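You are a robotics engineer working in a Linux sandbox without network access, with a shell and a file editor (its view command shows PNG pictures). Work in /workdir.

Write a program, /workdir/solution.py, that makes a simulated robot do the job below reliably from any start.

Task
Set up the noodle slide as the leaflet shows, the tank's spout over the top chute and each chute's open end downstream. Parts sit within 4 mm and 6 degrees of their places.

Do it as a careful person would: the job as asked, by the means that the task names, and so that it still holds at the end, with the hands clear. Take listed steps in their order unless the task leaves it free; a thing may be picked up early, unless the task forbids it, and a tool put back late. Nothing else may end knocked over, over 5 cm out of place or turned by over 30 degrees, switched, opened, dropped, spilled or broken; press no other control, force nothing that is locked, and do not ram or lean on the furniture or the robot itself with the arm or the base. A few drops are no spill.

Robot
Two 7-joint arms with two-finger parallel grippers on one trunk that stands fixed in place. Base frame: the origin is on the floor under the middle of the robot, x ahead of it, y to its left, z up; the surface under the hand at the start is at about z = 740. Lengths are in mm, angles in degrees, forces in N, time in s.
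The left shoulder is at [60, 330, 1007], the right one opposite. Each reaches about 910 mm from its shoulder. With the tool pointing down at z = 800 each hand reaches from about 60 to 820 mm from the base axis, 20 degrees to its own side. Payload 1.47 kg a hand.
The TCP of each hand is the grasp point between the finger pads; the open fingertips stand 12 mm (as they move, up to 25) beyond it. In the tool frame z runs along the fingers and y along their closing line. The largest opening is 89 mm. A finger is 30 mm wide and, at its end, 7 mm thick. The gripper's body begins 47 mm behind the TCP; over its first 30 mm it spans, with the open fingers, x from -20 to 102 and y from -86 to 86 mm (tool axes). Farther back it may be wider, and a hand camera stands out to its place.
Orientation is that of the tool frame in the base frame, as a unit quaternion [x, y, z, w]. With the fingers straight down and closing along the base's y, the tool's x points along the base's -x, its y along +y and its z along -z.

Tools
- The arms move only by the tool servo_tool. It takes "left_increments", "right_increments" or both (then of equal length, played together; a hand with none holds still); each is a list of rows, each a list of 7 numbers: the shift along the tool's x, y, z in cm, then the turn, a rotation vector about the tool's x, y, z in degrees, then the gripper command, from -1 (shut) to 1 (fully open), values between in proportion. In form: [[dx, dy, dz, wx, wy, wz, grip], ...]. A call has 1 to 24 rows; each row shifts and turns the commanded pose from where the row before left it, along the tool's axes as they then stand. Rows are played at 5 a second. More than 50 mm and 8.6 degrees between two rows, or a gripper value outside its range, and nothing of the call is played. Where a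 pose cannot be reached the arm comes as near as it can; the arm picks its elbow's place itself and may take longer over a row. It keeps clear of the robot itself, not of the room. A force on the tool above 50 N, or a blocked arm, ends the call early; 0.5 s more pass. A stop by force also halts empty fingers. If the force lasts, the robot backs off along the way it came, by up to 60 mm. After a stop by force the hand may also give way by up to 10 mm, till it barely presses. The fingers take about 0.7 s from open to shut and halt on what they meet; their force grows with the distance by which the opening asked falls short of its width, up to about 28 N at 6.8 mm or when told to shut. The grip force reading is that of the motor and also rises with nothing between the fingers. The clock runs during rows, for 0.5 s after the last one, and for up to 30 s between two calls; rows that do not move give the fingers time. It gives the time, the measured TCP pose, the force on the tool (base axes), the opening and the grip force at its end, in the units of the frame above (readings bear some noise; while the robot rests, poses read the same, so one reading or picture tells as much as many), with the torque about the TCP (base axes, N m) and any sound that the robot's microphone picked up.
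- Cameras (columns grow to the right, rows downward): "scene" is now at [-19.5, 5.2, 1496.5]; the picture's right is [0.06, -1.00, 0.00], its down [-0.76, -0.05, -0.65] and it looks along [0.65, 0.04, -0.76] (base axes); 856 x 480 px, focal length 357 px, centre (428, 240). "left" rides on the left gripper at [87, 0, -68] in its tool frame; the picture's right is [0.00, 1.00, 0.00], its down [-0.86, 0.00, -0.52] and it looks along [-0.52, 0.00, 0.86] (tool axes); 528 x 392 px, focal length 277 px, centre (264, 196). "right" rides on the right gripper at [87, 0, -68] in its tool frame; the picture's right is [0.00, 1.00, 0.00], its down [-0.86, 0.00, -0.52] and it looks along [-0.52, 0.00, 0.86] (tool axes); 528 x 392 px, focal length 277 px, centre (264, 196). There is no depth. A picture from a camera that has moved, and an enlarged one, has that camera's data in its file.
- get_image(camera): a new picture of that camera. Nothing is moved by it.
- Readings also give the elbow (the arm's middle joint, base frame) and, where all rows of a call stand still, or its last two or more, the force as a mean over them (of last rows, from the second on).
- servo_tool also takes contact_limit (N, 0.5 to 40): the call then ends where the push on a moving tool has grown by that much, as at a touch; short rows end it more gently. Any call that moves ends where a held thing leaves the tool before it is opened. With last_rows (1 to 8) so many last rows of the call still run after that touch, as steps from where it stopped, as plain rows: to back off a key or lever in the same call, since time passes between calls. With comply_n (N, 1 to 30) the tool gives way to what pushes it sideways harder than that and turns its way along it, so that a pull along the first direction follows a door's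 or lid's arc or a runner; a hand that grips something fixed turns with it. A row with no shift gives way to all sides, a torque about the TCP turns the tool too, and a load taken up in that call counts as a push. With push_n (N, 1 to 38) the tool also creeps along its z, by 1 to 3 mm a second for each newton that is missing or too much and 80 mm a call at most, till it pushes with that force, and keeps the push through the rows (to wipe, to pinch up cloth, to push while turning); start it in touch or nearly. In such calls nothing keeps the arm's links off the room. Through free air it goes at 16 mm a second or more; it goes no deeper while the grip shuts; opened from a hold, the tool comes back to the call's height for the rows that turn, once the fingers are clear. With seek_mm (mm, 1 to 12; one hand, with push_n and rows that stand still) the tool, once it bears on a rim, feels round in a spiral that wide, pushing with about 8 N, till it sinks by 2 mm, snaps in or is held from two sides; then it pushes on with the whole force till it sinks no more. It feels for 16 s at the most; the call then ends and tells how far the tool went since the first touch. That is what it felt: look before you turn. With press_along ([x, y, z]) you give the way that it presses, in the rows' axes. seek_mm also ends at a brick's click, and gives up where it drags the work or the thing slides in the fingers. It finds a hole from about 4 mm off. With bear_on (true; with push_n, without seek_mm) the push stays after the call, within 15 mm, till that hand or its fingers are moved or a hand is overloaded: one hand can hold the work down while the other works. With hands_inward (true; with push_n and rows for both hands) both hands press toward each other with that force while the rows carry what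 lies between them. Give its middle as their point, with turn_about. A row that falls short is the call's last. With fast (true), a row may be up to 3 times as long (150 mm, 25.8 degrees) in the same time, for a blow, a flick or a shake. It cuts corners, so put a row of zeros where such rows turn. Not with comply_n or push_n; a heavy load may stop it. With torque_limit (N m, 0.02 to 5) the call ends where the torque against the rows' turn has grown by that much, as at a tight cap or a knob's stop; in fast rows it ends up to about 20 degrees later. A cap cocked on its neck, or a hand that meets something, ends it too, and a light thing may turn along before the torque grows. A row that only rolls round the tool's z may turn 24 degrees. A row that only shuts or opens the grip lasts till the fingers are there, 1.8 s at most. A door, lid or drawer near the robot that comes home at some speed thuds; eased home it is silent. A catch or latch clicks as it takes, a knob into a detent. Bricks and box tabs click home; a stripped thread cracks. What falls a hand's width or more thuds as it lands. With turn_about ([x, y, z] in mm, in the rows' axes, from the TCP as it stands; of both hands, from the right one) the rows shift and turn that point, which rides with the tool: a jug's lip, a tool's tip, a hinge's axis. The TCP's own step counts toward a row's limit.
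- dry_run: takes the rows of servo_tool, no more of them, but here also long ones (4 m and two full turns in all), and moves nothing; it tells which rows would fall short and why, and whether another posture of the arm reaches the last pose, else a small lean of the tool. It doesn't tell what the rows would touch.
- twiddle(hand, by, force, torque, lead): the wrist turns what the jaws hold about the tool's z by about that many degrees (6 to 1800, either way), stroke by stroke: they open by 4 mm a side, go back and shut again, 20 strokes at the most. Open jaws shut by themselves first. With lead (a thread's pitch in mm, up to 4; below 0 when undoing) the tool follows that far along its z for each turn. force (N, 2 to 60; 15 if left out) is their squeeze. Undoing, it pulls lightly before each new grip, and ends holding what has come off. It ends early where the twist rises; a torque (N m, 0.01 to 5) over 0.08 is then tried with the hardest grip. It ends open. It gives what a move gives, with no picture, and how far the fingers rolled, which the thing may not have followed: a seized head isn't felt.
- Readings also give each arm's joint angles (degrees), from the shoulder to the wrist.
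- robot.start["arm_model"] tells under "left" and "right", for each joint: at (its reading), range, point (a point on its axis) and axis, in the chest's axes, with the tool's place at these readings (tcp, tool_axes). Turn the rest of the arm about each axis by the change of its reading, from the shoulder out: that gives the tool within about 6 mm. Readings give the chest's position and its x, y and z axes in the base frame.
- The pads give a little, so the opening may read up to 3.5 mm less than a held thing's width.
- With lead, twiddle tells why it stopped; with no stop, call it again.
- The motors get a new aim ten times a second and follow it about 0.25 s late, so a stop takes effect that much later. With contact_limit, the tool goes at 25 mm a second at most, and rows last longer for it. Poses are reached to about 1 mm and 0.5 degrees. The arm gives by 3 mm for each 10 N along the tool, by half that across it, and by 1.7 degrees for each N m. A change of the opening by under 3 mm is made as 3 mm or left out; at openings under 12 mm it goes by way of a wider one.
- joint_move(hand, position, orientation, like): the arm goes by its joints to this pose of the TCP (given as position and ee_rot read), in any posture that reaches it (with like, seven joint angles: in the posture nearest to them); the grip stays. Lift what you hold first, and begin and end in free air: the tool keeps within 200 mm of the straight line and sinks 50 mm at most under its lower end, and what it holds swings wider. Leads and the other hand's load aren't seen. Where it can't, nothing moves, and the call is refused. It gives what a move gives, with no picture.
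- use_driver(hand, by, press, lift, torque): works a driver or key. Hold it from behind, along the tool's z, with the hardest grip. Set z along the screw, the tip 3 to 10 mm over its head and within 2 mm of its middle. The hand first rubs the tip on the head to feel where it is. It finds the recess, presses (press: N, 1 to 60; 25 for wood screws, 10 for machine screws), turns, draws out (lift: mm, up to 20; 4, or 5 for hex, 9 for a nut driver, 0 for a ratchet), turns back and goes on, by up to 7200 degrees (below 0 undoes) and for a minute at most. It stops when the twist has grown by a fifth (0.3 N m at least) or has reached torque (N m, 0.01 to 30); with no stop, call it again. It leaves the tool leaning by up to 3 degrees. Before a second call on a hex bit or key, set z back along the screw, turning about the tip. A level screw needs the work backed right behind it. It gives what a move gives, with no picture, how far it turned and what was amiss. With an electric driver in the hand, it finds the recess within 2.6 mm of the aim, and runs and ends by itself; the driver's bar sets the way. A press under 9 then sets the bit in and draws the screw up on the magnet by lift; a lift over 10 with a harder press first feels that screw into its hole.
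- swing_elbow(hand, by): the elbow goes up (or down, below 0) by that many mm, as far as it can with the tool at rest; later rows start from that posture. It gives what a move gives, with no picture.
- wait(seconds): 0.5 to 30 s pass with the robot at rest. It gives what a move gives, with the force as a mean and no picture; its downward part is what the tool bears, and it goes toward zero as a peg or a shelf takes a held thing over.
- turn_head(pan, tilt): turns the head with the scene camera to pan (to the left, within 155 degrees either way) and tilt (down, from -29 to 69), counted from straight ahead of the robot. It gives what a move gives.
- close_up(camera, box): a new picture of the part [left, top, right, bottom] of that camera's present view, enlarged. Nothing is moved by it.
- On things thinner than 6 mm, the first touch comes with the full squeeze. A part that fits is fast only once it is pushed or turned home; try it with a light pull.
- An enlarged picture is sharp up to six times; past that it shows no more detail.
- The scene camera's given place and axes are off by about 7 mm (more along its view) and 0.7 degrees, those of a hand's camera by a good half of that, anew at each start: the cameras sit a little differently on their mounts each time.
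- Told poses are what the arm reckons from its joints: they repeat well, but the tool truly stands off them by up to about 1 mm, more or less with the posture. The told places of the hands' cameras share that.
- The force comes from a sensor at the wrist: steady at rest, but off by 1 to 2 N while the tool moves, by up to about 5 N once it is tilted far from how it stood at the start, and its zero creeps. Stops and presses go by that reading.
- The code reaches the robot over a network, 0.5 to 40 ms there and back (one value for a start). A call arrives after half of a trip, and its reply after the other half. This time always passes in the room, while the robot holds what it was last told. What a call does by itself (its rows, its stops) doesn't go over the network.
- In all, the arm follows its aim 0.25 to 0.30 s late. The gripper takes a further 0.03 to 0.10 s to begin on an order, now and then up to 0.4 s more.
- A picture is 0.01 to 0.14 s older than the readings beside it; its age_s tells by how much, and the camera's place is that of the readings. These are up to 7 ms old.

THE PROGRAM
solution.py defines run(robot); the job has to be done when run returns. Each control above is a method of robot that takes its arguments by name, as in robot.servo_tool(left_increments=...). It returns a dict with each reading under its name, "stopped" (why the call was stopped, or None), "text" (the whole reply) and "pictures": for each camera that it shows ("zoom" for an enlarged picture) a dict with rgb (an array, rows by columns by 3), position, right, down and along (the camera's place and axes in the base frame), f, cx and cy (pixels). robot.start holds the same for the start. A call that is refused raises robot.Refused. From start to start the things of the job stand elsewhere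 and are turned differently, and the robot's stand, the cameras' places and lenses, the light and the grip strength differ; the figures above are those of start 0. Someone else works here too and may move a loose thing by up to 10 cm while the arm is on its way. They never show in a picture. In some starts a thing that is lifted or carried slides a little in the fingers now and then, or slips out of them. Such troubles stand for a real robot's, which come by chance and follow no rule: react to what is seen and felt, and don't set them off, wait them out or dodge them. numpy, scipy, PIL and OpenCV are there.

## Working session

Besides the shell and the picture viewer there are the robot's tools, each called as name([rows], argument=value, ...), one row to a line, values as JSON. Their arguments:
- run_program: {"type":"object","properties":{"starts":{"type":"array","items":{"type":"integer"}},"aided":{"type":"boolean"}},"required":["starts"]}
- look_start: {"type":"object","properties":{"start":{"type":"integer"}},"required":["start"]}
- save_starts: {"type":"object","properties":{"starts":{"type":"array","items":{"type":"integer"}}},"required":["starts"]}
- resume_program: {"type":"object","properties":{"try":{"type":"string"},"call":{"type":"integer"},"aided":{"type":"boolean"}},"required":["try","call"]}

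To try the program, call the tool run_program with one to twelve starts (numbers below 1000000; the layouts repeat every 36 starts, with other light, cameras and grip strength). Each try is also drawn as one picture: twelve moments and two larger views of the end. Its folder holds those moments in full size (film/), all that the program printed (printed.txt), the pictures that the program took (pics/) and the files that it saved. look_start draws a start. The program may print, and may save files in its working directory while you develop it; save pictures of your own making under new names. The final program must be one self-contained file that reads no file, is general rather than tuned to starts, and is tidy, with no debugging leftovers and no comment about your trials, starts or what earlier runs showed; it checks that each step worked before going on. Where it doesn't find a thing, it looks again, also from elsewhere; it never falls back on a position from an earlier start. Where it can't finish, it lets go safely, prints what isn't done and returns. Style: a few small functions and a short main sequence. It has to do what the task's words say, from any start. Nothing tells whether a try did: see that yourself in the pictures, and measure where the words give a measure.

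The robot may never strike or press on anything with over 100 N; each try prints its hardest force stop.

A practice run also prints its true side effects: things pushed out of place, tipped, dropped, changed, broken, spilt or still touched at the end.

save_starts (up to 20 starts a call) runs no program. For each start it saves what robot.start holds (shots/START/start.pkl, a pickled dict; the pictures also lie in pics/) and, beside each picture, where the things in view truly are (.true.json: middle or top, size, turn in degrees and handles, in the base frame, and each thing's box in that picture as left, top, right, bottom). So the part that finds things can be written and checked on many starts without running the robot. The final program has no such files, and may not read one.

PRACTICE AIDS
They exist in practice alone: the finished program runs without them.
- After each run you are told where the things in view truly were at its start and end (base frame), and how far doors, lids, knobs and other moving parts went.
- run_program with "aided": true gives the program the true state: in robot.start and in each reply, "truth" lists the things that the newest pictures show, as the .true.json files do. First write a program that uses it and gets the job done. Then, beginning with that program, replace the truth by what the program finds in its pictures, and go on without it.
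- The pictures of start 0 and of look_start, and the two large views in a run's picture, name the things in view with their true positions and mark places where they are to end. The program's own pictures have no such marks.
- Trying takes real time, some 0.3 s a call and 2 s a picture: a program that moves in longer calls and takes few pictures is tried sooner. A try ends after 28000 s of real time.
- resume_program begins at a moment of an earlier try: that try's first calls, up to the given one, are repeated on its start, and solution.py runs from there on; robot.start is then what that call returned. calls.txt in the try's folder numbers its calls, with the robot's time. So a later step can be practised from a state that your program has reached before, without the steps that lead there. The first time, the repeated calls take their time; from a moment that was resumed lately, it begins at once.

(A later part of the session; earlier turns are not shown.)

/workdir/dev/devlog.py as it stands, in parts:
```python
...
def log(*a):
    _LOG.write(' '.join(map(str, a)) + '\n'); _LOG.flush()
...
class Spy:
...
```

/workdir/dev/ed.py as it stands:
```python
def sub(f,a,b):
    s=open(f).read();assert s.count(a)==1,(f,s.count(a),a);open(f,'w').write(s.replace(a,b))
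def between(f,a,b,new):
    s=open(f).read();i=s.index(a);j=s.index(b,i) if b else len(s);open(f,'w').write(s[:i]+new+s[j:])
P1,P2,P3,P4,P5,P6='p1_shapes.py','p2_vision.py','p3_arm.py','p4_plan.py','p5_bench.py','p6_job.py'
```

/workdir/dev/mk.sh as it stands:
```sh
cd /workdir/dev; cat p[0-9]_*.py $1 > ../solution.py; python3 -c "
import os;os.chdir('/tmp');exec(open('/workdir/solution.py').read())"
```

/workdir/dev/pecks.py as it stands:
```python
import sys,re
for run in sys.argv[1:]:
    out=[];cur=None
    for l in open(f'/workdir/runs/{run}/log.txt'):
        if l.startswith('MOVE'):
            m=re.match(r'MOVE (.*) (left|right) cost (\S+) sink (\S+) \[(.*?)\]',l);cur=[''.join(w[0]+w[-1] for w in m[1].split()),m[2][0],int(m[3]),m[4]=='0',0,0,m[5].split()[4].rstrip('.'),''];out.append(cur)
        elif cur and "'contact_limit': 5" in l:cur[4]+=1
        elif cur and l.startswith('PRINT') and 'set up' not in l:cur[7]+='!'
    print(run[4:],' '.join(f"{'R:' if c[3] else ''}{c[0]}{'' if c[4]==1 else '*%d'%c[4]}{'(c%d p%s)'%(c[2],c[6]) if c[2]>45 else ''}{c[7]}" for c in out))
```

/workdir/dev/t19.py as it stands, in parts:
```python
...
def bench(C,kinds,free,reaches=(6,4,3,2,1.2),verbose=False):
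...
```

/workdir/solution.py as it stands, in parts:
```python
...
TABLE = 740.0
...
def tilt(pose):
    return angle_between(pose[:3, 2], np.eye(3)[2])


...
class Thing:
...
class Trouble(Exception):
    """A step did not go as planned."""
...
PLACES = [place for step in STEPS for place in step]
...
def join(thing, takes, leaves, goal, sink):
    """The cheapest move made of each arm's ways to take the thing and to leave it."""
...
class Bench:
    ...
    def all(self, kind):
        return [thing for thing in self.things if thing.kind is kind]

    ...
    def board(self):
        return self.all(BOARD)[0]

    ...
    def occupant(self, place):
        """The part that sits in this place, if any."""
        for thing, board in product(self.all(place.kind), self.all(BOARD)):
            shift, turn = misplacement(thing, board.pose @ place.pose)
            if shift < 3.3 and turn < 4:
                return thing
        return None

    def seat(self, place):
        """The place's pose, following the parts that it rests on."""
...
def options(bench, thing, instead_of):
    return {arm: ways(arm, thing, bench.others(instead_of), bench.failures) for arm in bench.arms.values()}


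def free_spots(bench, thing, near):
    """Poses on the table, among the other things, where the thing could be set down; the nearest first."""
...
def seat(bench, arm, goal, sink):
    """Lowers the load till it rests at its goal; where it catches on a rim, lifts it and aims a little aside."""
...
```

```bash
cd /workdir/dev; cat > e.py <<'EOF'
from ed import *
between(P6,'def choose(bench, step):','    if not np.isfinite(best.cost):','''def astray(thing):
    return tilt(thing.pose) > 10 or thing.pose[2, 3] > TABLE + 15


def choose(bench, step):
    """The best move for a step: straight to a place or, if no arm can do that well, to a spot on the way."""
    placed = [bench.occupant(place) for place in PLACES]
    open_places = [place for place in step if not bench.occupant(place)]
    takes = {thing: options(bench, thing, thing) for kind in {place.kind for place in open_places}
             for thing in bench.all(kind) if thing not in placed}
    plans = []
    for (number, place), thing in product(enumerate(open_places), takes):
        if thing.kind is place.kind:
            leaves = options(bench, Thing(place.kind, bench.seat(place)), thing)
            move = join(thing, takes[thing], leaves, bench.seat(place), place.sink)
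            move.cost += 6 * number
            plans.append((move, leaves))
    if not plans:
        raise Trouble(f"no {open_places[0].kind.name} is to be found")
    plans.sort(key=lambda plan: plan[0].cost - 100 * astray(plan[0].thing))
    best = plans[0][0]
    hard = [(move.thing, leaves) for move, leaves in plans if min(move.cost, best.cost) > 100]
    for thing, leaves in hard[:2]:
        for pose in islice(free_spots(bench, thing, (400, 0)), 0, 48, 3):
            between = options(bench, Thing(thing.kind, pose), thing)
            move = join(thing, takes[thing], between, pose, 0)
            move.cost += join(thing, between, leaves, pose, 0).cost + 30
            best = min(best, move, key=lambda move: move.cost)
''')
EOF
python3 e.py
cat > drophook.py <<'EOF'

# ---- development: makes things fall from the hand
_transfer = transfer
HOOK = {'done': set()}
def transfer(bench, move):
    global RNG
    if 'RNG' not in globals(): RNG = np.random.default_rng(int(abs(bench.board.pose[0, 3]) * 1000) % 99991)
    name = move.thing.kind.name; HOOK['at'] = None
    if name not in HOOK['done'] and RNG.random() < DROP_P.get(name.split()[-1], 0):
        HOOK['done'].add(name); HOOK['at'] = int(RNG.random() < .5)
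    HOOK['n'] = 0
    try: _transfer(bench, move)
    finally: HOOK['at'] = None
_getattr = Spy.__getattr__
def getattr_(s, name):
    call = _getattr(s, name)
    def hooked(**k):
        if name == 'servo_tool' and HOOK.get('at') is not None and any(f.name == 'carry' for f in traceback.extract_stack()):
            HOOK['n'] += 1
            if HOOK['n'] > HOOK['at']:
                HOOK['at'] = None; key = [a for a in k if 'incr' in a][0]; rows = [list(r) for r in k[key]]
                n = int(RNG.integers(0, len(rows))); rows = rows[:n + 2]
                for r in rows[n:]: r[6] = 1
                log('DROP')
                call(**{key: rows}); call(**{key: [[0, 0, 0, 0, 0, 0, 1]] * 3})
                r = dict(call(**{key: [[0, 0, 0, 0, 0, 0, -1]]})); r['stopped'] = 'the held thing left the tool (test)'
                return r
        return call(**k)
    return hooked
Spy.__getattr__ = getattr_
DROP_P = {'post': .3, 'cup': .15, 'tank': .3, 'lid': .3, 'chute': .25, 'pail': .2, 'strainer': .2}
EOF
sh mk.sh "devlog.py drophook.py"; wc -l ../solution.py
```

```text
1484 ../solution.py
```

run_program(starts=[0,1,5,6,9,14], aided=true)

```text
start 0: the program ran to its end; ended at 1811 s after 1187 calls; force stops 0; side effects: slide high chute on the floor; picture: runs/013_start0/film.png
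truly, at the start (base frame, mm): noodle slide board middle [580.0, 82.0, 754.0], turned -82.0 degrees; short bamboo post middle [706.0, -416.0, 784.0], turned 63.0 degrees; short bamboo post middle [751.0, -139.0, 784.0], turned 142.0 degrees; medium bamboo post middle [635.0, -306.0, 812.0], turned -95.0 degrees; medium bamboo post middle [631.0, -356.0, 812.0], turned -95.0 degrees; long bamboo post middle [693.0, -236.0, 834.0], turned -95.0 degrees; long bamboo post middle [689.0, -286.0, 834.0], turned -95.0 degrees; longest bamboo post middle [685.0, -336.0, 855.0], turned -95.0 degrees; long bamboo chute middle [778.0, 443.0, 766.0], turned -77.0 degrees; short bamboo chute middle [536.0, 504.0, 765.0], turned -94.0 degrees; long bamboo chute middle [447.0, 436.0, 766.0], turned 88.0 degrees; catch pail middle [539.0, -235.0, 762.0], turned -89.0 degrees; woven strainer middle [528.0, -423.0, 760.0], turned 7.0 degrees; dipping cup middle [437.0, -181.0, 765.0], turned 80.0 degrees; dipping cup middle [425.0, -284.0, 765.0], turned 149.0 degrees; bamboo water tank middle [643.0, 546.0, 775.0], turned 40.0 degrees
truly, at the end (base frame, mm): noodle slide board middle [580.0, 82.0, 754.0], turned -82.0 degrees; short bamboo post middle [534.0, -36.0, 790.0], turned 116.0 degrees; short bamboo post middle [513.0, 103.0, 790.0], turned 179.0 degrees; medium bamboo post middle [648.0, -43.0, 813.0], turned -114.0 degrees; medium bamboo post middle [577.0, -264.0, 768.0], turned -99.0 degrees; long bamboo post middle [652.0, 12.0, 834.0], turned -132.0 degrees; long bamboo post middle [632.0, 151.0, 834.0], turned -112.0 degrees; longest bamboo post middle [619.0, 240.0, 855.0], turned -42.0 degrees; long bamboo chute middle [524.0, 33.0, 850.0], turned 98.0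 degrees; short bamboo chute middle [606.0, -47.0, 889.0], turned -171.0 degrees; long bamboo chute middle [226.0, 647.0, 18.0], turned -114.0 degrees; catch pail middle [516.0, 192.0, 786.0], turned -23.0 degrees; woven strainer middle [516.0, 193.0, 803.0], turned 133.0 degrees; dipping cup middle [580.0, 100.0, 789.0], turned 59.0 degrees; dipping cup middle [590.0, 28.0, 789.0], turned -143.0 degrees; bamboo water tank middle [643.0, 546.0, 775.0], turned 40.0 degrees
the held thing left the tool (test)
stopped in row 4 (right hand): the force on the tool changed by as much as was asked; the commanded pose now lies on the row's line, as far along as the tool got
stopped in row 4 (right hand): the force on the tool changed by as much as was asked; the commanded pose now lies on the row's line, as far along as the tool got
the held thing left the tool (test)
no medium post is to be found
the medium post is not where it was
the medium post is not where it was
the right arm fell short
no medium post is to be found
the held thing left the tool (test)
the short chute did not stay
no medium post is to be found
Not in place: medium post, medium post, short chute, long chute, tank, lid

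start 1: the program ran to its end; ended at 1032 s after 859 calls; force stops 0; side effects: none; picture: runs/013_start1/film.png
truly, at the start (base frame, mm): noodle slide board middle [557.0, 10.0, 754.0], turned -88.0 degrees; short bamboo post middle [820.0, -308.0, 784.0], turned 165.0 degrees; short bamboo post middle [733.0, -114.0, 784.0], turned -69.0 degrees; medium bamboo post middle [649.0, -366.0, 812.0], turned -89.0 degrees; medium bamboo post middle [650.0, -416.0, 812.0], turned -89.0 degrees; long bamboo post middle [700.0, -291.0, 834.0], turned -89.0 degrees; long bamboo post middle [701.0, -341.0, 834.0], turned -89.0 degrees; longest bamboo post middle [702.0, -391.0, 855.0], turned -89.0 degrees; long bamboo chute middle [582.0, 246.0, 766.0], turned -179.0 degrees; short bamboo chute middle [544.0, 452.0, 765.0], turned 170.0 degrees; long bamboo chute middle [513.0, 318.0, 766.0], turned -175.0 degrees; catch pail middle [507.0, -299.0, 762.0], turned -92.0 degrees; woven strainer middle [492.0, -437.0, 760.0], turned 160.0 degrees; dipping cup middle [457.0, -583.0, 765.0], turned -136.0 degrees; dipping cup middle [377.0, -92.0, 765.0], turned 50.0 degrees; bamboo water tank middle [848.0, 315.0, 775.0], turned 89.0 degrees
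truly, at the end (base frame, mm): noodle slide board middle [557.0, 10.0, 754.0], turned -88.0 degrees; short bamboo post middle [494.0, 37.0, 790.0], turned -117.0 degrees; short bamboo post middle [500.0, -102.0, 790.0], turned -63.0 degrees; medium bamboo post middle [545.0, -126.0, 812.0], turned -71.0 degrees; medium bamboo post middle [616.0, -123.0, 812.0], turned -11.0 degrees; long bamboo post middle [623.0, -67.0, 834.0], turned -56.0 degrees; long bamboo post middle [617.0, 72.0, 834.0], turned -116.0 degrees; longest bamboo post middle [613.0, 163.0, 855.0], turned -34.0 degrees; long bamboo chute middle [620.0, 2.0, 938.0], turned -87.0 degrees; short bamboo chute middle [581.0, -125.0, 894.0], turned -177.0 degrees; long bamboo chute middle [497.0, -32.0, 850.0], turned 92.0 degrees; catch pail middle [504.0, 126.0, 786.0], turned -56.0 degrees; woven strainer middle [504.0, 127.0, 803.0], turned -166.0 degrees; dipping cup middle [558.0, 29.0, 789.0], turned -28.0 degrees; dipping cup middle [562.0, -46.0, 789.0], turned 49.0 degrees; bamboo water tank middle [613.0, 145.0, 989.0], turned -87.0 degrees
the held thing left the tool (test)
the held thing left the tool (test)
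the held thing left the tool (test)
the held thing left the tool (test)
the held thing left the tool (test)
the held thing left the tool (test)
stopped in row 4 (right hand): the held thing left the tool; the commanded pose is now the measured one
the held thing left the tool (test)
The noodle slide is set up.

start 5: the program ran to its end; ended at 1172 s after 778 calls; force stops 0; side effects: none; picture: runs/013_start5/film.png
truly, at the start (base frame, mm): noodle slide board middle [560.0, 146.0, 754.0], turned -96.0 degrees; short bamboo post middle [573.0, -357.0, 784.0], turned 174.0 degrees; short bamboo post middle [650.0, -369.0, 784.0], turned 78.0 degrees; medium bamboo post middle [634.0, -197.0, 812.0], turned -91.0 degrees; medium bamboo post middle [633.0, -247.0, 812.0], turned -91.0 degrees; long bamboo post middle [687.0, -123.0, 834.0], turned -91.0 degrees; long bamboo post middle [686.0, -173.0, 834.0], turned -91.0 degrees; longest bamboo post middle [685.0, -223.0, 855.0], turned -91.0 degrees; long bamboo chute middle [514.0, 402.0, 766.0], turned -172.0 degrees; short bamboo chute middle [347.0, 435.0, 765.0], turned 92.0 degrees; long bamboo chute middle [702.0, 533.0, 766.0], turned 169.0 degrees; catch pail middle [507.0, -177.0, 762.0], turned -83.0 degrees; woven strainer middle [482.0, -357.0, 760.0], turned 98.0 degrees; dipping cup middle [366.0, 76.0, 765.0], turned -81.0 degrees; dipping cup middle [370.0, -74.0, 765.0], turned -39.0 degrees; bamboo water tank middle [457.0, 521.0, 775.0], turned 170.0 degrees
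truly, at the end (base frame, mm): noodle slide board middle [560.0, 146.0, 754.0], turned -96.0 degrees; short bamboo post middle [486.0, 43.0, 790.0], turned -148.0 degrees; short bamboo post middle [501.0, 182.0, 790.0], turned -167.0 degrees; medium bamboo post middle [38.0, -180.0, 58.0], turned 106.0 degrees; medium bamboo post middle [597.0, 7.0, 812.0], turned -109.0 degrees; long bamboo post middle [613.0, 59.0, 834.0], turned -112.0 degrees; long bamboo post middle [629.0, 199.0, 834.0], turned 23.0 degrees; longest bamboo post middle [638.0, 288.0, 855.0], turned -52.0 degrees; long bamboo chute middle [529.0, 374.0, 761.0], turned 171.0 degrees; short bamboo chute middle [558.0, 12.0, 890.0], turned 174.0 degrees; long bamboo chute middle [494.0, 113.0, 850.0], turned 84.0 degrees; catch pail middle [525.0, 268.0, 786.0], turned -75.0 degrees; woven strainer middle [526.0, 269.0, 803.0], turned 153.0 degrees; dipping cup middle [564.0, 164.0, 789.0], turned -56.0 degrees; dipping cup middle [557.0, 91.0, 789.0], turned -31.0 degrees; bamboo water tank middle [457.0, 521.0, 775.0], turned 170.0 degrees
the held thing left the tool (test)
the medium post is not where it was
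the medium post is not where it was
the held thing left the tool (test)
the short chute did not stay
no medium post is to be found
no medium post is to be found
Not in place: medium post, medium post, short chute, long chute, tank, lid

start 6: the program ran to its end; ended at 6287 s after 4828 calls; force stops 0; side effects: none; picture: runs/013_start6/film.png
truly, at the start (base frame, mm): noodle slide board middle [520.0, 40.0, 754.0], turned -90.0 degrees; short bamboo post middle [765.0, -337.0, 784.0], turned 41.0 degrees; short bamboo post middle [599.0, -481.0, 784.0], turned -167.0 degrees; medium bamboo post middle [609.0, -314.0, 812.0], turned -86.0 degrees; medium bamboo post middle [612.0, -364.0, 812.0], turned -86.0 degrees; long bamboo post middle [656.0, -236.0, 834.0], turned -86.0 degrees; long bamboo post middle [659.0, -285.0, 834.0], turned -86.0 degrees; longest bamboo post middle [663.0, -335.0, 855.0], turned -86.0 degrees; long bamboo chute middle [541.0, 280.0, 766.0], turned 173.0 degrees; short bamboo chute middle [461.0, 500.0, 765.0], turned -36.0 degrees; long bamboo chute middle [488.0, 364.0, 766.0], turned -179.0 degrees; catch pail middle [455.0, -235.0, 762.0], turned -79.0 degrees; woven strainer middle [478.0, -400.0, 760.0], turned -70.0 degrees; dipping cup middle [419.0, -524.0, 765.0], turned -97.0 degrees; dipping cup middle [351.0, -11.0, 765.0], turned 142.0 degrees; bamboo water tank middle [665.0, 512.0, 775.0], turned -105.0 degrees
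truly, at the end (base frame, mm): noodle slide board middle [520.0, 40.0, 754.0], turned -90.0 degrees; short bamboo post middle [700.0, -75.0, 752.0], turned 92.0 degrees; short bamboo post middle [457.0, -71.0, 790.0], turned -121.0 degrees; medium bamboo post middle [538.0, -55.0, 776.0], turned -42.0 degrees; medium bamboo post middle [535.0, -210.0, 767.0], turned -138.0 degrees; long bamboo post middle [587.0, -42.0, 834.0], turned -118.0 degrees; long bamboo post middle [582.0, 99.0, 834.0], turned -41.0 degrees; longest bamboo post middle [582.0, 189.0, 855.0], turned -41.0 degrees; long bamboo chute middle [541.0, 280.0, 766.0], turned 173.0 degrees; short bamboo chute middle [461.0, 500.0, 765.0], turned -36.0 degrees; long bamboo chute middle [488.0, 364.0, 766.0], turned -179.0 degrees; catch pail middle [472.0, 159.0, 786.0], turned -32.0 degrees; woven strainer middle [472.0, 160.0, 803.0], turned -26.0 degrees; dipping cup middle [523.0, 58.0, 789.0], turned -6.0 degrees; dipping cup middle [522.0, -14.0, 789.0], turned 157.0 degrees; bamboo water tank middle [665.0, 512.0, 775.0], turned -105.0 degrees
g the short post to its place
no hand can bring the short post to its place
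no hand can bring the short post to its place
no hand can bring the short post to its place
no hand can bring the short post to its place
no hand can bring the short post to its place
no hand can bring the short post to its place
no hand can bring the short post to its place
no hand can bring the short post to its place
no hand can bring the short post to its place
no hand can bring the short post to its place
no hand can bring the short post to its place
no hand can bring the short post to its place
no hand can bring the short post to its place
no hand can bring the short post to its place
no hand can bring the short post to its place
no hand can bring the short post to its place
no hand can bring the short post to its place
no hand can bring the short post to its place
no hand can bring the short post to its place
no hand can bring the short post to its place
no hand can bring the short post to its place
no hand can bring the short post to its place
no hand can bring the short post to its place
no hand can bring the short post to its place
no hand can bring the short post to its place
no hand can bring the short post to its place
no hand can bring the short post to its place
no hand can bring the short post to its place
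no hand can bring the short post to its place
no hand can bring the short post to its place
no hand can bring the short post to its place
no hand can bring the short post to its place
no hand can bring the short post to its place
no hand can bring the short post to its place
no hand can bring the short post to its place
no hand can bring the short post to its place
no hand can bring the short post to its place
no hand can bring the short post to its place
no hand can bring the short post to its place
no hand can bring the short post to its place
no hand can bring the short post to its place
no hand can bring the short post to its place
no hand can bring the short post to its place
no hand can bring the short post to its place
no hand can bring the short post to its place
no hand can bring the short post to its place
no hand can bring the short post to its place
the medium post has moved
the medium post has moved
the medium post is not seen in the hand
no hand can bring the short post to its place
the right arm fell short
no hand can bring the short post to its place
Not in place: short post, medium post, medium post, long chute, short chute, long chute, tank, lid

start 9: the program ran to its end; ended at 537 s after 334 calls; force stops 0; side effects: none; picture: runs/013_start9/film.png
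truly, at the start (base frame, mm): noodle slide board middle [666.0, 135.0, 754.0], turned -90.0 degrees; short bamboo post middle [831.0, -179.0, 784.0], turned 2.0 degrees; short bamboo post middle [814.0, -99.0, 784.0], turned 173.0 degrees; medium bamboo post middle [684.0, -216.0, 812.0], turned -90.0 degrees; medium bamboo post middle [684.0, -266.0, 812.0], turned -90.0 degrees; long bamboo post middle [737.0, -141.0, 834.0], turned -90.0 degrees; long bamboo post middle [737.0, -191.0, 834.0], turned -90.0 degrees; longest bamboo post middle [736.0, -241.0, 855.0], turned -90.0 degrees; long bamboo chute middle [650.0, 402.0, 766.0], turned -2.0 degrees; short bamboo chute middle [485.0, 626.0, 765.0], turned 170.0 degrees; long bamboo chute middle [574.0, 486.0, 766.0], turned 178.0 degrees; catch pail middle [582.0, -154.0, 762.0], turned -87.0 degrees; woven strainer middle [712.0, -411.0, 760.0], turned 133.0 degrees; dipping cup middle [472.0, -85.0, 765.0], turned 109.0 degrees; dipping cup middle [525.0, -256.0, 765.0], turned 82.0 degrees; bamboo water tank middle [639.0, 594.0, 775.0], turned 7.0 degrees
truly, at the end (base frame, mm): noodle slide board middle [666.0, 135.0, 754.0], turned -90.0 degrees; short bamboo post middle [831.0, -179.0, 784.0], turned 2.0 degrees; short bamboo post middle [814.0, -99.0, 784.0], turned 173.0 degrees; medium bamboo post middle [684.0, -216.0, 812.0], turned -90.0 degrees; medium bamboo post middle [684.0, -266.0, 812.0], turned -90.0 degrees; long bamboo post middle [737.0, -141.0, 834.0], turned -90.0 degrees; long bamboo post middle [737.0, -191.0, 834.0], turned -90.0 degrees; longest bamboo post middle [736.0, -241.0, 855.0], turned -90.0 degrees; long bamboo chute middle [650.0, 402.0, 766.0], turned -2.0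 degrees; short bamboo chute middle [485.0, 626.0, 765.0], turned 170.0 degrees; long bamboo chute middle [574.0, 486.0, 766.0], turned 178.0 degrees; catch pail middle [618.0, 254.0, 786.0], turned -103.0 degrees; woven strainer middle [618.0, 255.0, 803.0], turned -168.0 degrees; dipping cup middle [497.0, 56.0, 765.0], turned 99.0 degrees; dipping cup middle [668.0, 153.0, 789.0], turned 172.0 degrees; bamboo water tank middle [639.0, 594.0, 775.0], turned 7.0 degrees
the cup is not where it was
the held thing left the tool (test)
the cup is not where it was
solution.py:458: RuntimeWarning: invalid value encountered in divide
  return (np.clip(step / 30, -0.5, 1) * (seen & also)).sum(1) / np.maximum((seen & also).sum(1), len(edges) * 0.6)
the right arm fell short
no hand can bring the cup to its place
no hand can bring the cup to its place
Not in place: cup, short post, short post, longest post, medium post, medium post, long post, long post, long chute, short chute, long chute, tank, lid

start 14: the program ran to its end; ended at 977 s after 735 calls; force stops 0; side effects: none; picture: runs/013_start14/film.png
truly, at the start (base frame, mm): noodle slide board middle [530.0, 59.0, 754.0], turned -93.0 degrees; short bamboo post middle [712.0, -87.0, 784.0], turned 137.0 degrees; short bamboo post middle [413.0, -340.0, 784.0], turned 129.0 degrees; medium bamboo post middle [650.0, -301.0, 812.0], turned -95.0 degrees; medium bamboo post middle [646.0, -351.0, 812.0], turned -95.0 degrees; long bamboo post middle [708.0, -231.0, 834.0], turned -95.0 degrees; long bamboo post middle [704.0, -281.0, 834.0], turned -95.0 degrees; longest bamboo post middle [700.0, -331.0, 855.0], turned -95.0 degrees; long bamboo chute middle [560.0, 295.0, 766.0],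 turned 180.0 degrees; short bamboo chute middle [548.0, 542.0, 765.0], turned -67.0 degrees; long bamboo chute middle [505.0, 381.0, 766.0], turned 179.0 degrees; catch pail middle [536.0, -252.0, 762.0], turned -89.0 degrees; woven strainer middle [522.0, -422.0, 760.0], turned -84.0 degrees; dipping cup middle [425.0, -196.0, 765.0], turned -101.0 degrees; dipping cup middle [706.0, -468.0, 765.0], turned -153.0 degrees; bamboo water tank middle [785.0, 466.0, 775.0], turned -136.0 degrees
truly, at the end (base frame, mm): noodle slide board middle [530.0, 59.0, 754.0], turned -93.0 degrees; short bamboo post middle [470.0, 92.0, 790.0], turned 59.0 degrees; short bamboo post middle [461.0, -47.0, 790.0], turned -176.0 degrees; medium bamboo post middle [505.0, -75.0, 812.0], turned -68.0 degrees; medium bamboo post middle [575.0, -78.0, 812.0], turned -8.0 degrees; long bamboo post middle [596.0, 116.0, 834.0], turned -110.0 degrees; long bamboo post middle [587.0, -24.0, 834.0], turned -68.0 degrees; longest bamboo post middle [600.0, 205.0, 855.0], turned -41.0 degrees; long bamboo chute middle [622.0, 193.0, 809.0], turned -156.0 degrees; short bamboo chute middle [540.0, -77.0, 894.0], turned 177.0 degrees; long bamboo chute middle [466.0, 22.0, 850.0], turned 86.0 degrees; catch pail middle [490.0, 180.0, 786.0], turned -48.0 degrees; woven strainer middle [489.0, 181.0, 803.0], turned 3.0 degrees; dipping cup middle [530.0, 3.0, 789.0], turned -30.0 degrees; dipping cup middle [533.0, 78.0, 789.0], turned -66.0 degrees; bamboo water tank middle [785.0, 466.0, 775.0], turned -136.0 degrees
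the cup is not where it was
the held thing left the tool (test)
the held thing left the tool (test)
no longest post is to be found
the long chute is not where it was
no hand can bring the long chute to its place
no hand can bring the long chute to its place
Not in place: long chute, tank, lid
```

```bash
cd /workdir/dev; python3 pecks.py 013_start{0,1,5,6,9,14} | cut -c1-400; grep -n "c[0-9]* t=.*left the tool" -B8 -A3 ../runs/013*/log.txt | cut -c16-250 | head -40; grep -c "left the tool" ../runs/0*/log.txt ../runs/00[89]*/printed.txt | grep -v ":0"; for s in 0 1 5 6 9 14; do grep -n "^DROP" -B3 -A9 ../runs/013_start$s/log.txt | grep " T \[" | cut -c1-220 | sed "s/^/$s /"; done | head -70
```

```text
start0 pl sr cp cp stpt mmpt*0! mmpt*0! stpt ltpt mmpt*0! mmpt lgpt lgpt*0! lgpt! mmpt*0! mmpt*0! mmpt(c52 p25)! mmpt! mmpt(c59 p-30) lgce*0! mmpt lgce stce stce(c49 p-24) stce(c49 p-24) stce(c49 p-24)!!!
start1 pl sr*0! sr cp cp*0! cp stpt*0! stpt ltpt mmpt mmpt*0! mmpt lgpt lgpt*0! lgpt stpt lgce*0! lgce stce lgce*0! lgce(c52 p-15) R:tk(c56 p25) tk ld*0(c63 p12)! ld(c67 p12)
start5 pl sr cp cp stpt mmpt mmpt*0! mmpt*0! mmpt*0! mmpt lgpt stpt lgpt ltpt lgce*0! mmpt lgce stce!!!!
start6 pl*0! pl sr cp cp stpt ltpt mmpt*0! mmpt lgpt lgpt stpt*0! mmpt*0! stpt*0! mmpt*0(c47 p38)! mmpt(c57 p-30)! mmpt! mmpt(c57 p-30)! mmpt! mmpt*0(c57 p-30)! mmpt(c67 p-0)! mmpt*0! mmpt! mmpt(c66 p-0)! mmpt! mmpt(c66 p-0)! mmpt! mmpt(c66 p-0)! mmpt! mmpt(c66 p-0)! mmpt! mmpt(c65 p-0)! mmpt! mmpt(c66 p-0)! mmpt! mmpt(c66 p-0)! mmpt! mmpt(c65 p-0)! mmpt! mmpt(c65 p-0)! mmpt! mmpt(c66 p-0)! mmpt! 
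start9 pl sr cp*0! cp*0! cp*0! cp*0! cp!!!
start14 pl sr cp cp*0! cp stpt*0! stpt ltpt mmpt mmpt lgpt lgpt stpt lgce stce lgce*0!! ltpt R:lgce*0(c117 p-15)!!!!
rt1/log.txt-975-  c669 get_image {'camera': 'right'}
rt1/log.txt-976-    FIT99 follow_thing long chute sup 1.00 n88 [1.] d [ 0.47 -0.4  -0.07  0.    0.    0.02] at [581.7 250.  740.5] tilt 0.0 sh [0. 0. 0.]
rt1/log.txt-977-  c670 t=807.6 servo n=8 r [579.4, 249.6, 785.6] q [ 39  68  28  51 -52  52  62] F [0.4, 0.8, 0.1] w 63.6 {'contact_limit': 6}   
rt1/log.txt-978-  c671 t=808.6 wait n=0 r [579.7, 249.7, 786.3] q [ 39  68  28  51 -52  52  62] F [0.4, 0.5, -0.1] w 63.6    
rt1/log.txt-979-  c672 get_image {'camera': 'right'}
rt1/log.txt-980-    FIT100 follow_thing long chute sup 0.88 n42 [0.8] d [ 0.58 -0.11 -0.48  0.    0.   -0.02] at [582.3 249.9 740. ] tilt 0.0 sh [0. 0. 0.]
rt1/log.txt-981-  c673 t=810.3 servo n=1 r [580.2, 249.6, 786.1] q [ 39  68  28  51 -52  52  62] F [0.4, 0.9, 0.1] w 43.5    
rt1/log.txt-982-      T [('long bamboo chute', (583.0, 250.0, 766.0), -167.0, 0)]
rt1/log.txt:983:  c674 t=811.9 servo n=4 r [579.7, 250.3, 819.6] q [ 38  65  28  52 -51  54  61] F [0.5, 1.6, 0.4] w 7.7  stopped in row 4 (right hand): the held thing left the tool; the commanded pose is now the  
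rt1/log.txt-984-      T [('long bamboo chute', (588.0, 246.0, 773.0), -165.0, 36)]
rt1/log.txt-985-PRINT stopped in row 4 (right hand): the held thing left the tool; the commanded pose is now the measured one
rt1/log.txt-986-  c675 t=812.7 servo n=1 r [579.5, 250.2, 837.6] q [ 39  64  29  51 -50  56  59] F [0.2, 0.4, -1.7] w 3.6    
../runs/012_start7/log.txt:2
../runs/012_start8/log.txt:2
../runs/013_start0/log.txt:3
../runs/013_start1/log.txt:9
../runs/013_start14/log.txt:2
../runs/013_start5/log.txt:2
../runs/013_start6/log.txt:3
../runs/013_start9/log.txt:1
0 341-      T [('medium bamboo post', (631.0, -355.0, 1004.0), -95.0, 1)]
0 344-      T [('medium bamboo post', (653.0, -277.0, 834.0), -110.0, 0)]
0 751-      T [('long bamboo post', (690.0, -286.0, 834.0), -105.0, 0), ('medium bamboo post', (577.0, -264.0, 768.0), -99.0, 108)]
0 1200-      T [('long bamboo chute', (446.0, 436.0, 911.0), 88.0, 0)]
0 1203-      T [('long bamboo chute', (357.0, 465.0, 753.0), 9.0, 44)]
0 1205-      T [('long bamboo chute', (233.0, 643.0, 20.0), -115.0, 172)]
0 1207-      T [('long bamboo chute', (226.0, 647.0, 18.0), -114.0, 176)]
1 119-      T [('woven strainer', (513.0, -401.0, 760.0), 161.0, 0)]
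1 260-      T [('dipping cup', (376.0, -93.0, 765.0), 47.0, 0)]
1 344-      T [('short bamboo post', (732.0, -115.0, 879.0), -69.0, 0)]
1 347-      T [('short bamboo post', (655.0, -106.0, 808.0), -50.0, 0)]
1 550-      T [('medium bamboo post', (650.0, -367.0, 812.0), -89.0, 0)]
1 689-      T [('long bamboo post', (700.0, -291.0, 834.0), -103.0, 0)]
1 843-      T [('long bamboo chute', (582.0, 251.0, 766.0), -167.0, 0)]
5 397-      T [('medium bamboo post', (634.0, -198.0, 924.0), -91.0, 0)]
5 400-      T [('medium bamboo post', (561.0, -38.0, 778.0), -163.0, 77), ('medium bamboo post', (598.0, 5.0, 812.0), -128.0, 1)]
5 402-      T [('medium bamboo post', (384.0, -83.0, 752.0), 15.0, 90), ('medium bamboo post', (599.0, 6.0, 812.0), -128.0, 0)]
5 404-      T [('medium bamboo post', (38.0, -180.0, 52.0), 106.0, 90)]
5 407-      T [('medium bamboo post', (38.0, -180.0, 58.0), 106.0, 90)]
5 767-      T [('long bamboo chute', (529.0, 374.0, 761.0), 171.0, 85)]
6 69-      T [('catch pail', (448.0, -218.0, 762.0), -76.0, 0)]
6 450-      T [('medium bamboo post', (611.0, -364.0, 964.0), -86.0, 1)]
6 453-      T [('medium bamboo post', (544.0, -219.0, 772.0), -93.0, 103)]
6 455-      T [('medium bamboo post', (545.0, -219.0, 769.0), -97.0, 109)]
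6 663-      T [('short bamboo post', (764.0, -337.0, 998.0), 41.0, 0)]
6 666-      T [('short bamboo post', (700.0, -75.0, 752.0), 92.0, 90)]
9 203-      T [('dipping cup', (481.0, -8.0, 827.0), 104.0, 0)]
9 206-      T [('dipping cup', (624.0, 104.0, 792.0), 101.0, 7)]
9 208-      T [('dipping cup', (624.0, 104.0, 792.0), 101.0, 8)]
14 344-      T [('short bamboo post', (412.0, -338.0, 784.0), 112.0, 1)]
14 346-      T [('short bamboo post', (412.0, -339.0, 784.0), 112.0, 0)]
14 870-      T [('long bamboo chute', (560.0, 295.0, 1021.0), 180.0, 0)]
14 873-      T [('long bamboo chute', (622.0, 193.0, 809.0), -156.0, 100), ('long bamboo post', (596.0, 116.0, 834.0), -110.0, 0), ('longest bamboo post', (594.0, 213.0, 855.0), -52.0, 6), ('woven strainer', (489.0, 181.0, 
```

```bash
cd /workdir/dev; cat tr.sh; awk '/^MOVE cup/{f=1} f' ../runs/013_start9/log.txt | grep -v "get_image\|close_up\|wait n=0" | sed 's/ q \[[^]]*\]//' | cut -c1-200 | head -120
```

```text
# tr.sh run [lines before]: context of troubles
grep -E "MOVE|FIT|PRINT|stopped" /workdir/runs/$1/log.txt | grep -B${2:-3} "PRINT" | grep -v "set up" | sed -E 's/q \[[^]]*\]//; s/\{.*\}//; s/ +/ /g; s/stopped in (row [0-9]+) \([a-z ]*\): the/\1/' | cut -c1-165
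MOVE cup left cost 3 sink 5 [ -45.  582. -217.    0.   -0.    0.] [668.  153.2 764. ] cpu 41
  c115 t=192.1 servo n=7 r [534.9, 221.9, 1149.1] F [0.0, 0.6, 0.2] w 41.5    
  c116 t=197.6 servo n=24 r [591.2, -493.3, 1149.1] F [-0.2, 0.2, -0.6] w 41.5    
  c117 t=201.6 servo n=17 r [229.0, -679.6, 1148.9] F [0.1, 0.4, -0.6] w 41.5    
  c118 t=202.8 servo n=1 l [230.5, 680.6, 1149.6] F [0.2, -0.1, -0.1] w 76.2    
  c119 t=208.1 servo n=24 l [551.2, 86.5, 1150.1] F [0.0, 0.1, 0.2] w 76.2    
  c120 t=210.4 servo n=5 l [471.1, -82.7, 1149.6] F [0.0, -0.1, -0.1] w 76.2    
  c121 t=212.6 servo n=8 l [469.6, -82.4, 860.7] F [-0.4, -0.5, 0.0] w 76.2    
      T [('dipping cup', (472.0, -81.0, 765.0), 109.0, 0)]
      T [('dipping cup', (481.0, -8.0, 765.0), 104.0, 0)]
    FIT14 follow_thing cup sup 0.06 n36 [0.1] d [5.39 3.34 0.   0.   0.   0.  ] at [475.3 -79.5 740. ] tilt 0.0 sh [0. 0. 0.]
PRINT the cup is not where it was
  c124 t=215.9 servo n=5 l [468.7, -82.3, 930.3] F [0.0, 0.0, -0.3] w 76.2    
  c127 t=218.7 servo n=6 l [470.3, -82.5, 1149.7] F [0.3, 0.2, -0.1] w 76.2    
  c128 t=224.0 servo n=24 l [355.4, 629.6, 1150.4] F [0.3, -0.1, -0.1] w 76.2    
  c129 t=225.6 servo n=5 l [228.1, 679.9, 1150.7] F [-0.1, 0.0, -0.1] w 76.2    
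  c130 t=226.3 servo n=1 l [230.8, 679.9, 1149.9] F [0.0, 0.0, -0.1] w 76.2    
MOVE cup left cost 1 sink 5 [ -39.  539. -217.   24.   -0.    0.] [668.  153.2 764. ] cpu 43
  c137 t=229.0 servo n=1 l [230.7, 679.9, 1149.9] F [0.1, -0.1, 0.0] w 76.2    
  c138 t=235.1 servo n=24 l [499.0, 27.6, 1147.4] F [0.3, 0.0, -0.6] w 76.2    
  c139 t=236.0 servo n=1 l [479.8, -6.6, 1147.8] F [0.3, -0.6, 0.5] w 76.2    
  c140 t=238.1 servo n=8 l [480.3, -8.1, 859.6] F [0.1, 0.1, -0.2] w 76.2    
    FIT15 follow_thing cup sup 1.00 n36 [0.7] d [ 1.06 -1.2  -0.03  0.    0.    0.  ] at [481.4  -8.1 739.7] tilt 0.0 sh [0. 0. 0.]
  c143 t=243.2 servo n=8 l [480.9, -9.0, 789.4] F [0.2, 0.0, -0.2] w 76.2 {'contact_limit': 6}   
    FIT16 follow_thing cup sup 1.00 n36 [0.8] d [ 0.37  0.12 -0.06  0.    0.    0.  ] at [481.7  -8.  739.7] tilt 0.0 sh [0. 0. 0.]
  c146 t=245.2 servo n=2 l [482.3, -8.2, 790.4] F [0.2, -0.1, -0.3] w 76.2    
  c147 t=246.6 servo n=1 l [482.2, -8.1, 789.9] F [0.2, 0.3, 0.0] w 55.8    
  c148 t=248.0 servo n=4 l [482.3, -8.4, 822.0] F [0.2, 0.6, -0.8] w 55.8    
      T [('dipping cup', (482.0, -8.0, 797.0), 104.0, 0)]
    FIT17 measure_load cup sup 0.78 n72 [0.5] d [-1.6  -1.21  0.54 -0.06 -0.93 -0.  ] at [479.8  -6.6 771.2] tilt 0.9 sh [-0.9  1.6 -0.1]
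  c152 t=249.8 servo n=1 l [482.1, -8.3, 851.4] F [0.2, 0.4, -1.0] w 55.8    
      T [('dipping cup', (481.0, -8.0, 827.0), 104.0, 0)]
DROP
  c153 t=251.9 servo n=7 l [670.3, 151.5, 852.9] F [0.2, 0.2, -0.1] w 88.7    
      T [('dipping cup', (624.0, 104.0, 792.0), 101.0, 7)]
  c154 t=253.1 servo n=3 l [669.4, 151.4, 852.6] F [0.2, 0.0, 0.0] w 88.7    
      T [('dipping cup', (624.0, 104.0, 792.0), 101.0, 8)]
  c155 t=254.4 servo n=1 l [669.4, 151.4, 852.6] F [0.4, 0.1, 0.1] w 0.0    
PRINT the held thing left the tool (test)
  c156 t=255.7 servo n=1 l [669.4, 151.3, 852.7] F [0.3, 0.0, 0.0] w 76.2    
  c157 t=257.3 servo n=5 l [669.5, 151.3, 922.3] F [0.1, 0.2, -0.8] w 76.2    
  c160 t=260.8 servo n=6 l [627.8, 162.4, 1148.7] F [-0.1, 0.0, -0.1] w 76.2    
  c161 t=266.9 servo n=24 l [233.8, 682.8, 1152.1] F [0.4, 0.0, 0.0] w 76.2    
  c162 t=267.6 servo n=1 l [229.4, 679.1, 1149.6] F [0.4, 0.1, 0.1] w 76.2    
  c169 t=274.1 servo n=22 r [746.3, -281.5, 1145.9] F [0.0, 1.1, -0.3] w 41.5    
  c170 t=275.3 servo n=3 r [745.4, -280.6, 1059.4] F [-0.2, 0.8, -0.2] w 41.5    
  c173 t=277.8 servo n=3 r [744.6, -280.1, 1150.1] F [-0.2, 1.0, 0.1] w 41.5    
  c174 t=283.4 servo n=22 r [232.2, -682.0, 1147.8] F [0.2, 0.3, -0.4] w 41.5    
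  c175 t=284.3 servo n=1 r [231.0, -680.8, 1149.9] F [0.0, 0.2, -0.5] w 41.5    
  c176 t=289.1 servo n=17 l [714.4, 480.0, 1146.8] F [0.3, -0.3, -0.3] w 76.2    
  c177 t=291.1 servo n=3 l [716.2, 477.2, 1058.0] F [0.1, 0.0, -0.4] w 76.2    
  c180 t=293.4 servo n=3 l [715.2, 478.2, 1149.0] F [0.7, 0.1, -1.1] w 76.2    
  c181 t=297.3 servo n=17 l [229.8, 677.4, 1149.6] F [0.0, 0.0, -0.3] w 76.2    
  c182 t=298.1 servo n=1 l [229.9, 680.5, 1150.9] F [0.0, 0.1, -0.3] w 76.2    
  c183 t=301.1 servo n=11 r [465.8, -379.4, 1150.5] F [-0.2, 0.5, -0.7] w 41.5    
  c184 t=302.2 servo n=3 r [464.7, -380.6, 1057.4] F [-0.4, 0.7, -0.7] w 41.5    
  c187 t=304.5 servo n=3 r [465.0, -380.9, 1149.9] F [-0.1, 0.5, -0.5] w 41.5    
  c188 t=307.3 servo n=11 r [230.3, -678.7, 1151.3] F [-0.1, 0.3, -0.6] w 41.5    
  c189 t=309.4 servo n=8 l [446.1, 518.7, 1150.5] F [0.1, 0.6, -0.1] w 76.2    
  c190 t=310.5 servo n=3 l [445.4, 517.5, 1058.0] F [0.3, -0.1, -0.2] w 76.2    
  c193 t=316.2 servo n=16 l [745.2, 101.7, 1058.9] F [0.3, -0.2, -0.3] w 76.2    
  c196 t=319.4 servo n=3 l [744.7, 101.6, 1147.7] F [0.4, -0.4, -0.4] w 76.2    
  c197 t=324.7 servo n=24 l [328.3, 675.2, 1150.2] F [0.3, 0.1, -0.3] w 76.2    
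  c198 t=326.1 servo n=4 l [231.9, 679.9, 1150.9] F [0.5, -0.2, 0.3] w 76.2    
  c199 t=326.8 servo n=1 l [229.9, 680.2, 1149.8] F [0.2, -0.2, -0.2] w 76.2    
  c200 t=328.1 joint n=0 l [230.3, 680.2, 1149.5] F [0.2, -0.1, 0.0] w 76.2    
  c201 t=333.2 servo n=23 r [396.3, -3.1, 1149.3] F [0.1, 0.0, -0.3] w 41.5    
  c202 t=334.3 servo n=3 r [396.1, -2.4, 1057.6] F [-0.3, 0.3, -0.3] w 41.5    
MOVE cup left cost 13 sink 5 [ -53.  721. -187.    7.   14.    1.] [668.  153.2 764. ] cpu 50
  c205 t=341.7 servo n=3 r [395.7, -2.4, 1150.1] F [-0.4, 0.4, -0.6] w 41.5    
  c206 t=347.6 servo n=23 r [232.0, -680.8, 1150.0] F [-0.2, 0.1, -0.8] w 41.5    
  c207 t=348.4 servo n=1 r [229.8, -679.8, 1149.9] F [-0.2, 0.0, -0.8] w 41.5    
  c208 t=349.1 servo n=1 l [230.2, 680.2, 1149.6] F [0.1, 0.1, -0.3] w 76.2    
  c209 t=354.4 servo n=24 l [651.5, 232.3, 1149.0] F [0.0, -0.1, 0.1] w 76.2    
  c210 t=358.6 servo n=14 l [465.6, -194.3, 1150.9] F [0.3, -0.3, -0.3] w 76.2    
  c211 t=361.2 servo n=7 l [497.2, -243.4, 890.0] F [0.4, -0.1, -0.4] w 76.2    
    FIT18 follow_thing cup sup 0.06 n36 [0.] d [ 0.95 -1.48 -0.    0.   -0.    0.  ] at [ 501.6 -245.4  770.2] tilt 1.9 sh [0. 0. 0.]
PRINT the cup is not where it was
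  c214 t=364.0 servo n=5 l [497.8, -243.3, 960.3] F [0.2, -0.2, -0.3] w 76.2    
  c217 t=367.3 servo n=5 l [460.0, -195.9, 1148.7] F [0.0, -0.2, -0.3] w 76.2    
  c218 t=372.7 servo n=24 l [536.6, 514.0, 1150.3] F [0.2, -0.4, -0.8] w 76.2    
  c219 t=376.8 servo n=14 l [229.1, 680.5, 1151.3] F [0.4, 0.2, -0.1] w 76.2    
  c226 t=383.8 servo n=22 r [745.8, -283.6, 1150.0] F [-0.7, 0.7, -0.9] w 41.5    
  c227 t=385.7 servo n=3 r [746.0, -279.0, 1057.4] F [-0.6, 0.5, -0.6] w 41.5    
  c230 t=388.2 servo n=3 r [745.2, -280.0, 1149.6] F [-0.7, 0.9, -0.5] w 41.5    
  c231 t=393.1 servo n=22 r [229.6, -678.2, 1147.6] F [-0.6, 0.1, -0.9] w 41.5    
  c232 t=393.8 servo n=1 r [229.7, -680.8, 1150.0] F [0.0, 0.1, -0.9] w 41.5    
  c233 t=398.5 servo n=17 l [713.3, 476.9, 1150.1] F [0.2, -0.3, -0.5] w 76.2    
  c234 t=399.8 servo n=3 l [715.8, 479.3, 1057.4] F [0.2, -0.2, -0.7] w 76.2    
  c237 t=402.1 servo n=3 l [715.7, 479.6, 1148.4] F [0.3, 0.4, -1.3] w 76.2    
  c238 t=406.1 servo n=17 l [230.0, 678.8, 1150.2] F [0.4, -0.3, -0.2] w 76.2    
  c239 t=409.6 servo n=11 r [466.7, -381.3, 1151.4] F [-0.4, 0.5, -0.8] w 41.5    
  c240 t=410.7 servo n=3 r [465.3, -379.3, 1057.0] F [-0.4, 0.6, -0.7] w 41.5    
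  c243 t=413.8 servo n=3 r [465.9, -378.8, 1149.2] F [-0.6, 0.5, -0.7] w 41.5    
  c244 t=416.6 servo n=11 r [229.7, -679.9, 1150.7] F [0.2, 0.2, -0.6] w 41.5    
  c245 t=418.8 servo n=8 l [445.3, 517.6, 1150.1] F [0.4, 0.5, -0.2] w 76.2    
  c246 t=419.9 servo n=3 l [446.3, 518.7, 1058.8] F [0.1, -0.1, -0.4] w 76.2    
  c249 t=425.8 servo n=16 l [745.2, 101.5, 1057.9] F [0.2, -0.4, -0.4] w 76.2    
  c252 t=428.9 servo n=3 l [746.5, 102.2, 1149.3] F [0.3, -0.3, -0.3] w 76.2    
  c253 t=434.2 servo n=24 l [326.0, 674.6, 1150.3] F [0.3, 0.0, -0.1] w 76.2    
  c254 t=435.6 servo n=4 l [229.1, 678.6, 1150.6] F [0.2, 0.3, -0.3] w 76.2    
  c255 t=440.8 servo n=23 r [399.2, -3.7, 1151.7] F [-1.0, 0.8, -0.3] w 41.5    
  c256 t=441.9 servo n=3 r [397.1, -3.5, 1057.2] F [-0.7, 0.6, -0.1] w 41.5    
MOVE cup right cost 15 sink 5 [   9.  467. -217.    6.   12.    0.] [667.2  79.2 764. ] cpu 63
  c259 t=454.6 servo n=1 r [397.2, -3.8, 1057.6] F [-0.6, 0.7, -0.2] w 75.5    
  c260 t=456.8 servo n=8 r [520.3, -254.0, 1057.6] F [-0.5, 0.6, -0.6] w 75.5    
  c261 t=458.4 servo n=5 r [521.8, -254.8, 859.9] F [-0.4, 0.8, -0.6] w 75.5    
    FIT19 follow_thing cup sup 1.00 n36 [1.] d [ 3.62 -0.76 -0.09  0.    0.    0.  ] at [ 525.8 -255.1  739.9] tilt 0.0 sh [0. 0. 0.]
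  c264 t=462.8 servo n=8 r [524.5, -255.5, 789.3] F [-0.4, 0.5, -0.6] w 75.5 {'contact_limit': 6}   
    FIT20 follow_thing cup sup 1.00 n36 [0.5] d [ 0.07 -0.11 -0.2   0.    0.    0.  ] at [ 525.8 -255.2  739.7] tilt 0.0 sh [0. 0. 0.]
  c267 t=465.3 servo n=1 r [524.7, -255.7, 789.8] F [-1.2, 0.5, 2.1] w 54.7    
      T [('dipping cup', (526.0, -255.0, 765.0), 83.0, 0)]
  c268 t=466.7 servo n=4 r [524.2, -256.2, 821.4] F [-0.3, 0.5, -1.4] w 54.7    
      T [('dipping cup', (525.0, -256.0, 796.0), 83.0, 0)]
      T [('dipping cup', (525.0, -256.0, 797.0), 83.0, 0)]
    FIT21 measure_load cup sup 0.96 n51 [0.6] d [-1.73 -1.35  1.67 -0.05 -1.25 -0.03] at [ 522.7 -255.1  769.3] tilt 1.3 sh [-1.1  0.1 -0.4]
  c272 t=468.5 servo n=1 r [524.0, -255.1, 852.8] F [-0.4, 0.6, -1.9] w 54.7    
      T [('dipping cup', (525.0, -255.0, 828.0), 83.0, 0)]
  c273 t=471.4 servo n=11 r [668.1, 77.5, 852.3] F [-0.4, 0.7, -1.2] w 54.7    
      T [('dipping cup', (669.0, 79.0, 828.0), 97.0, 1)]
```

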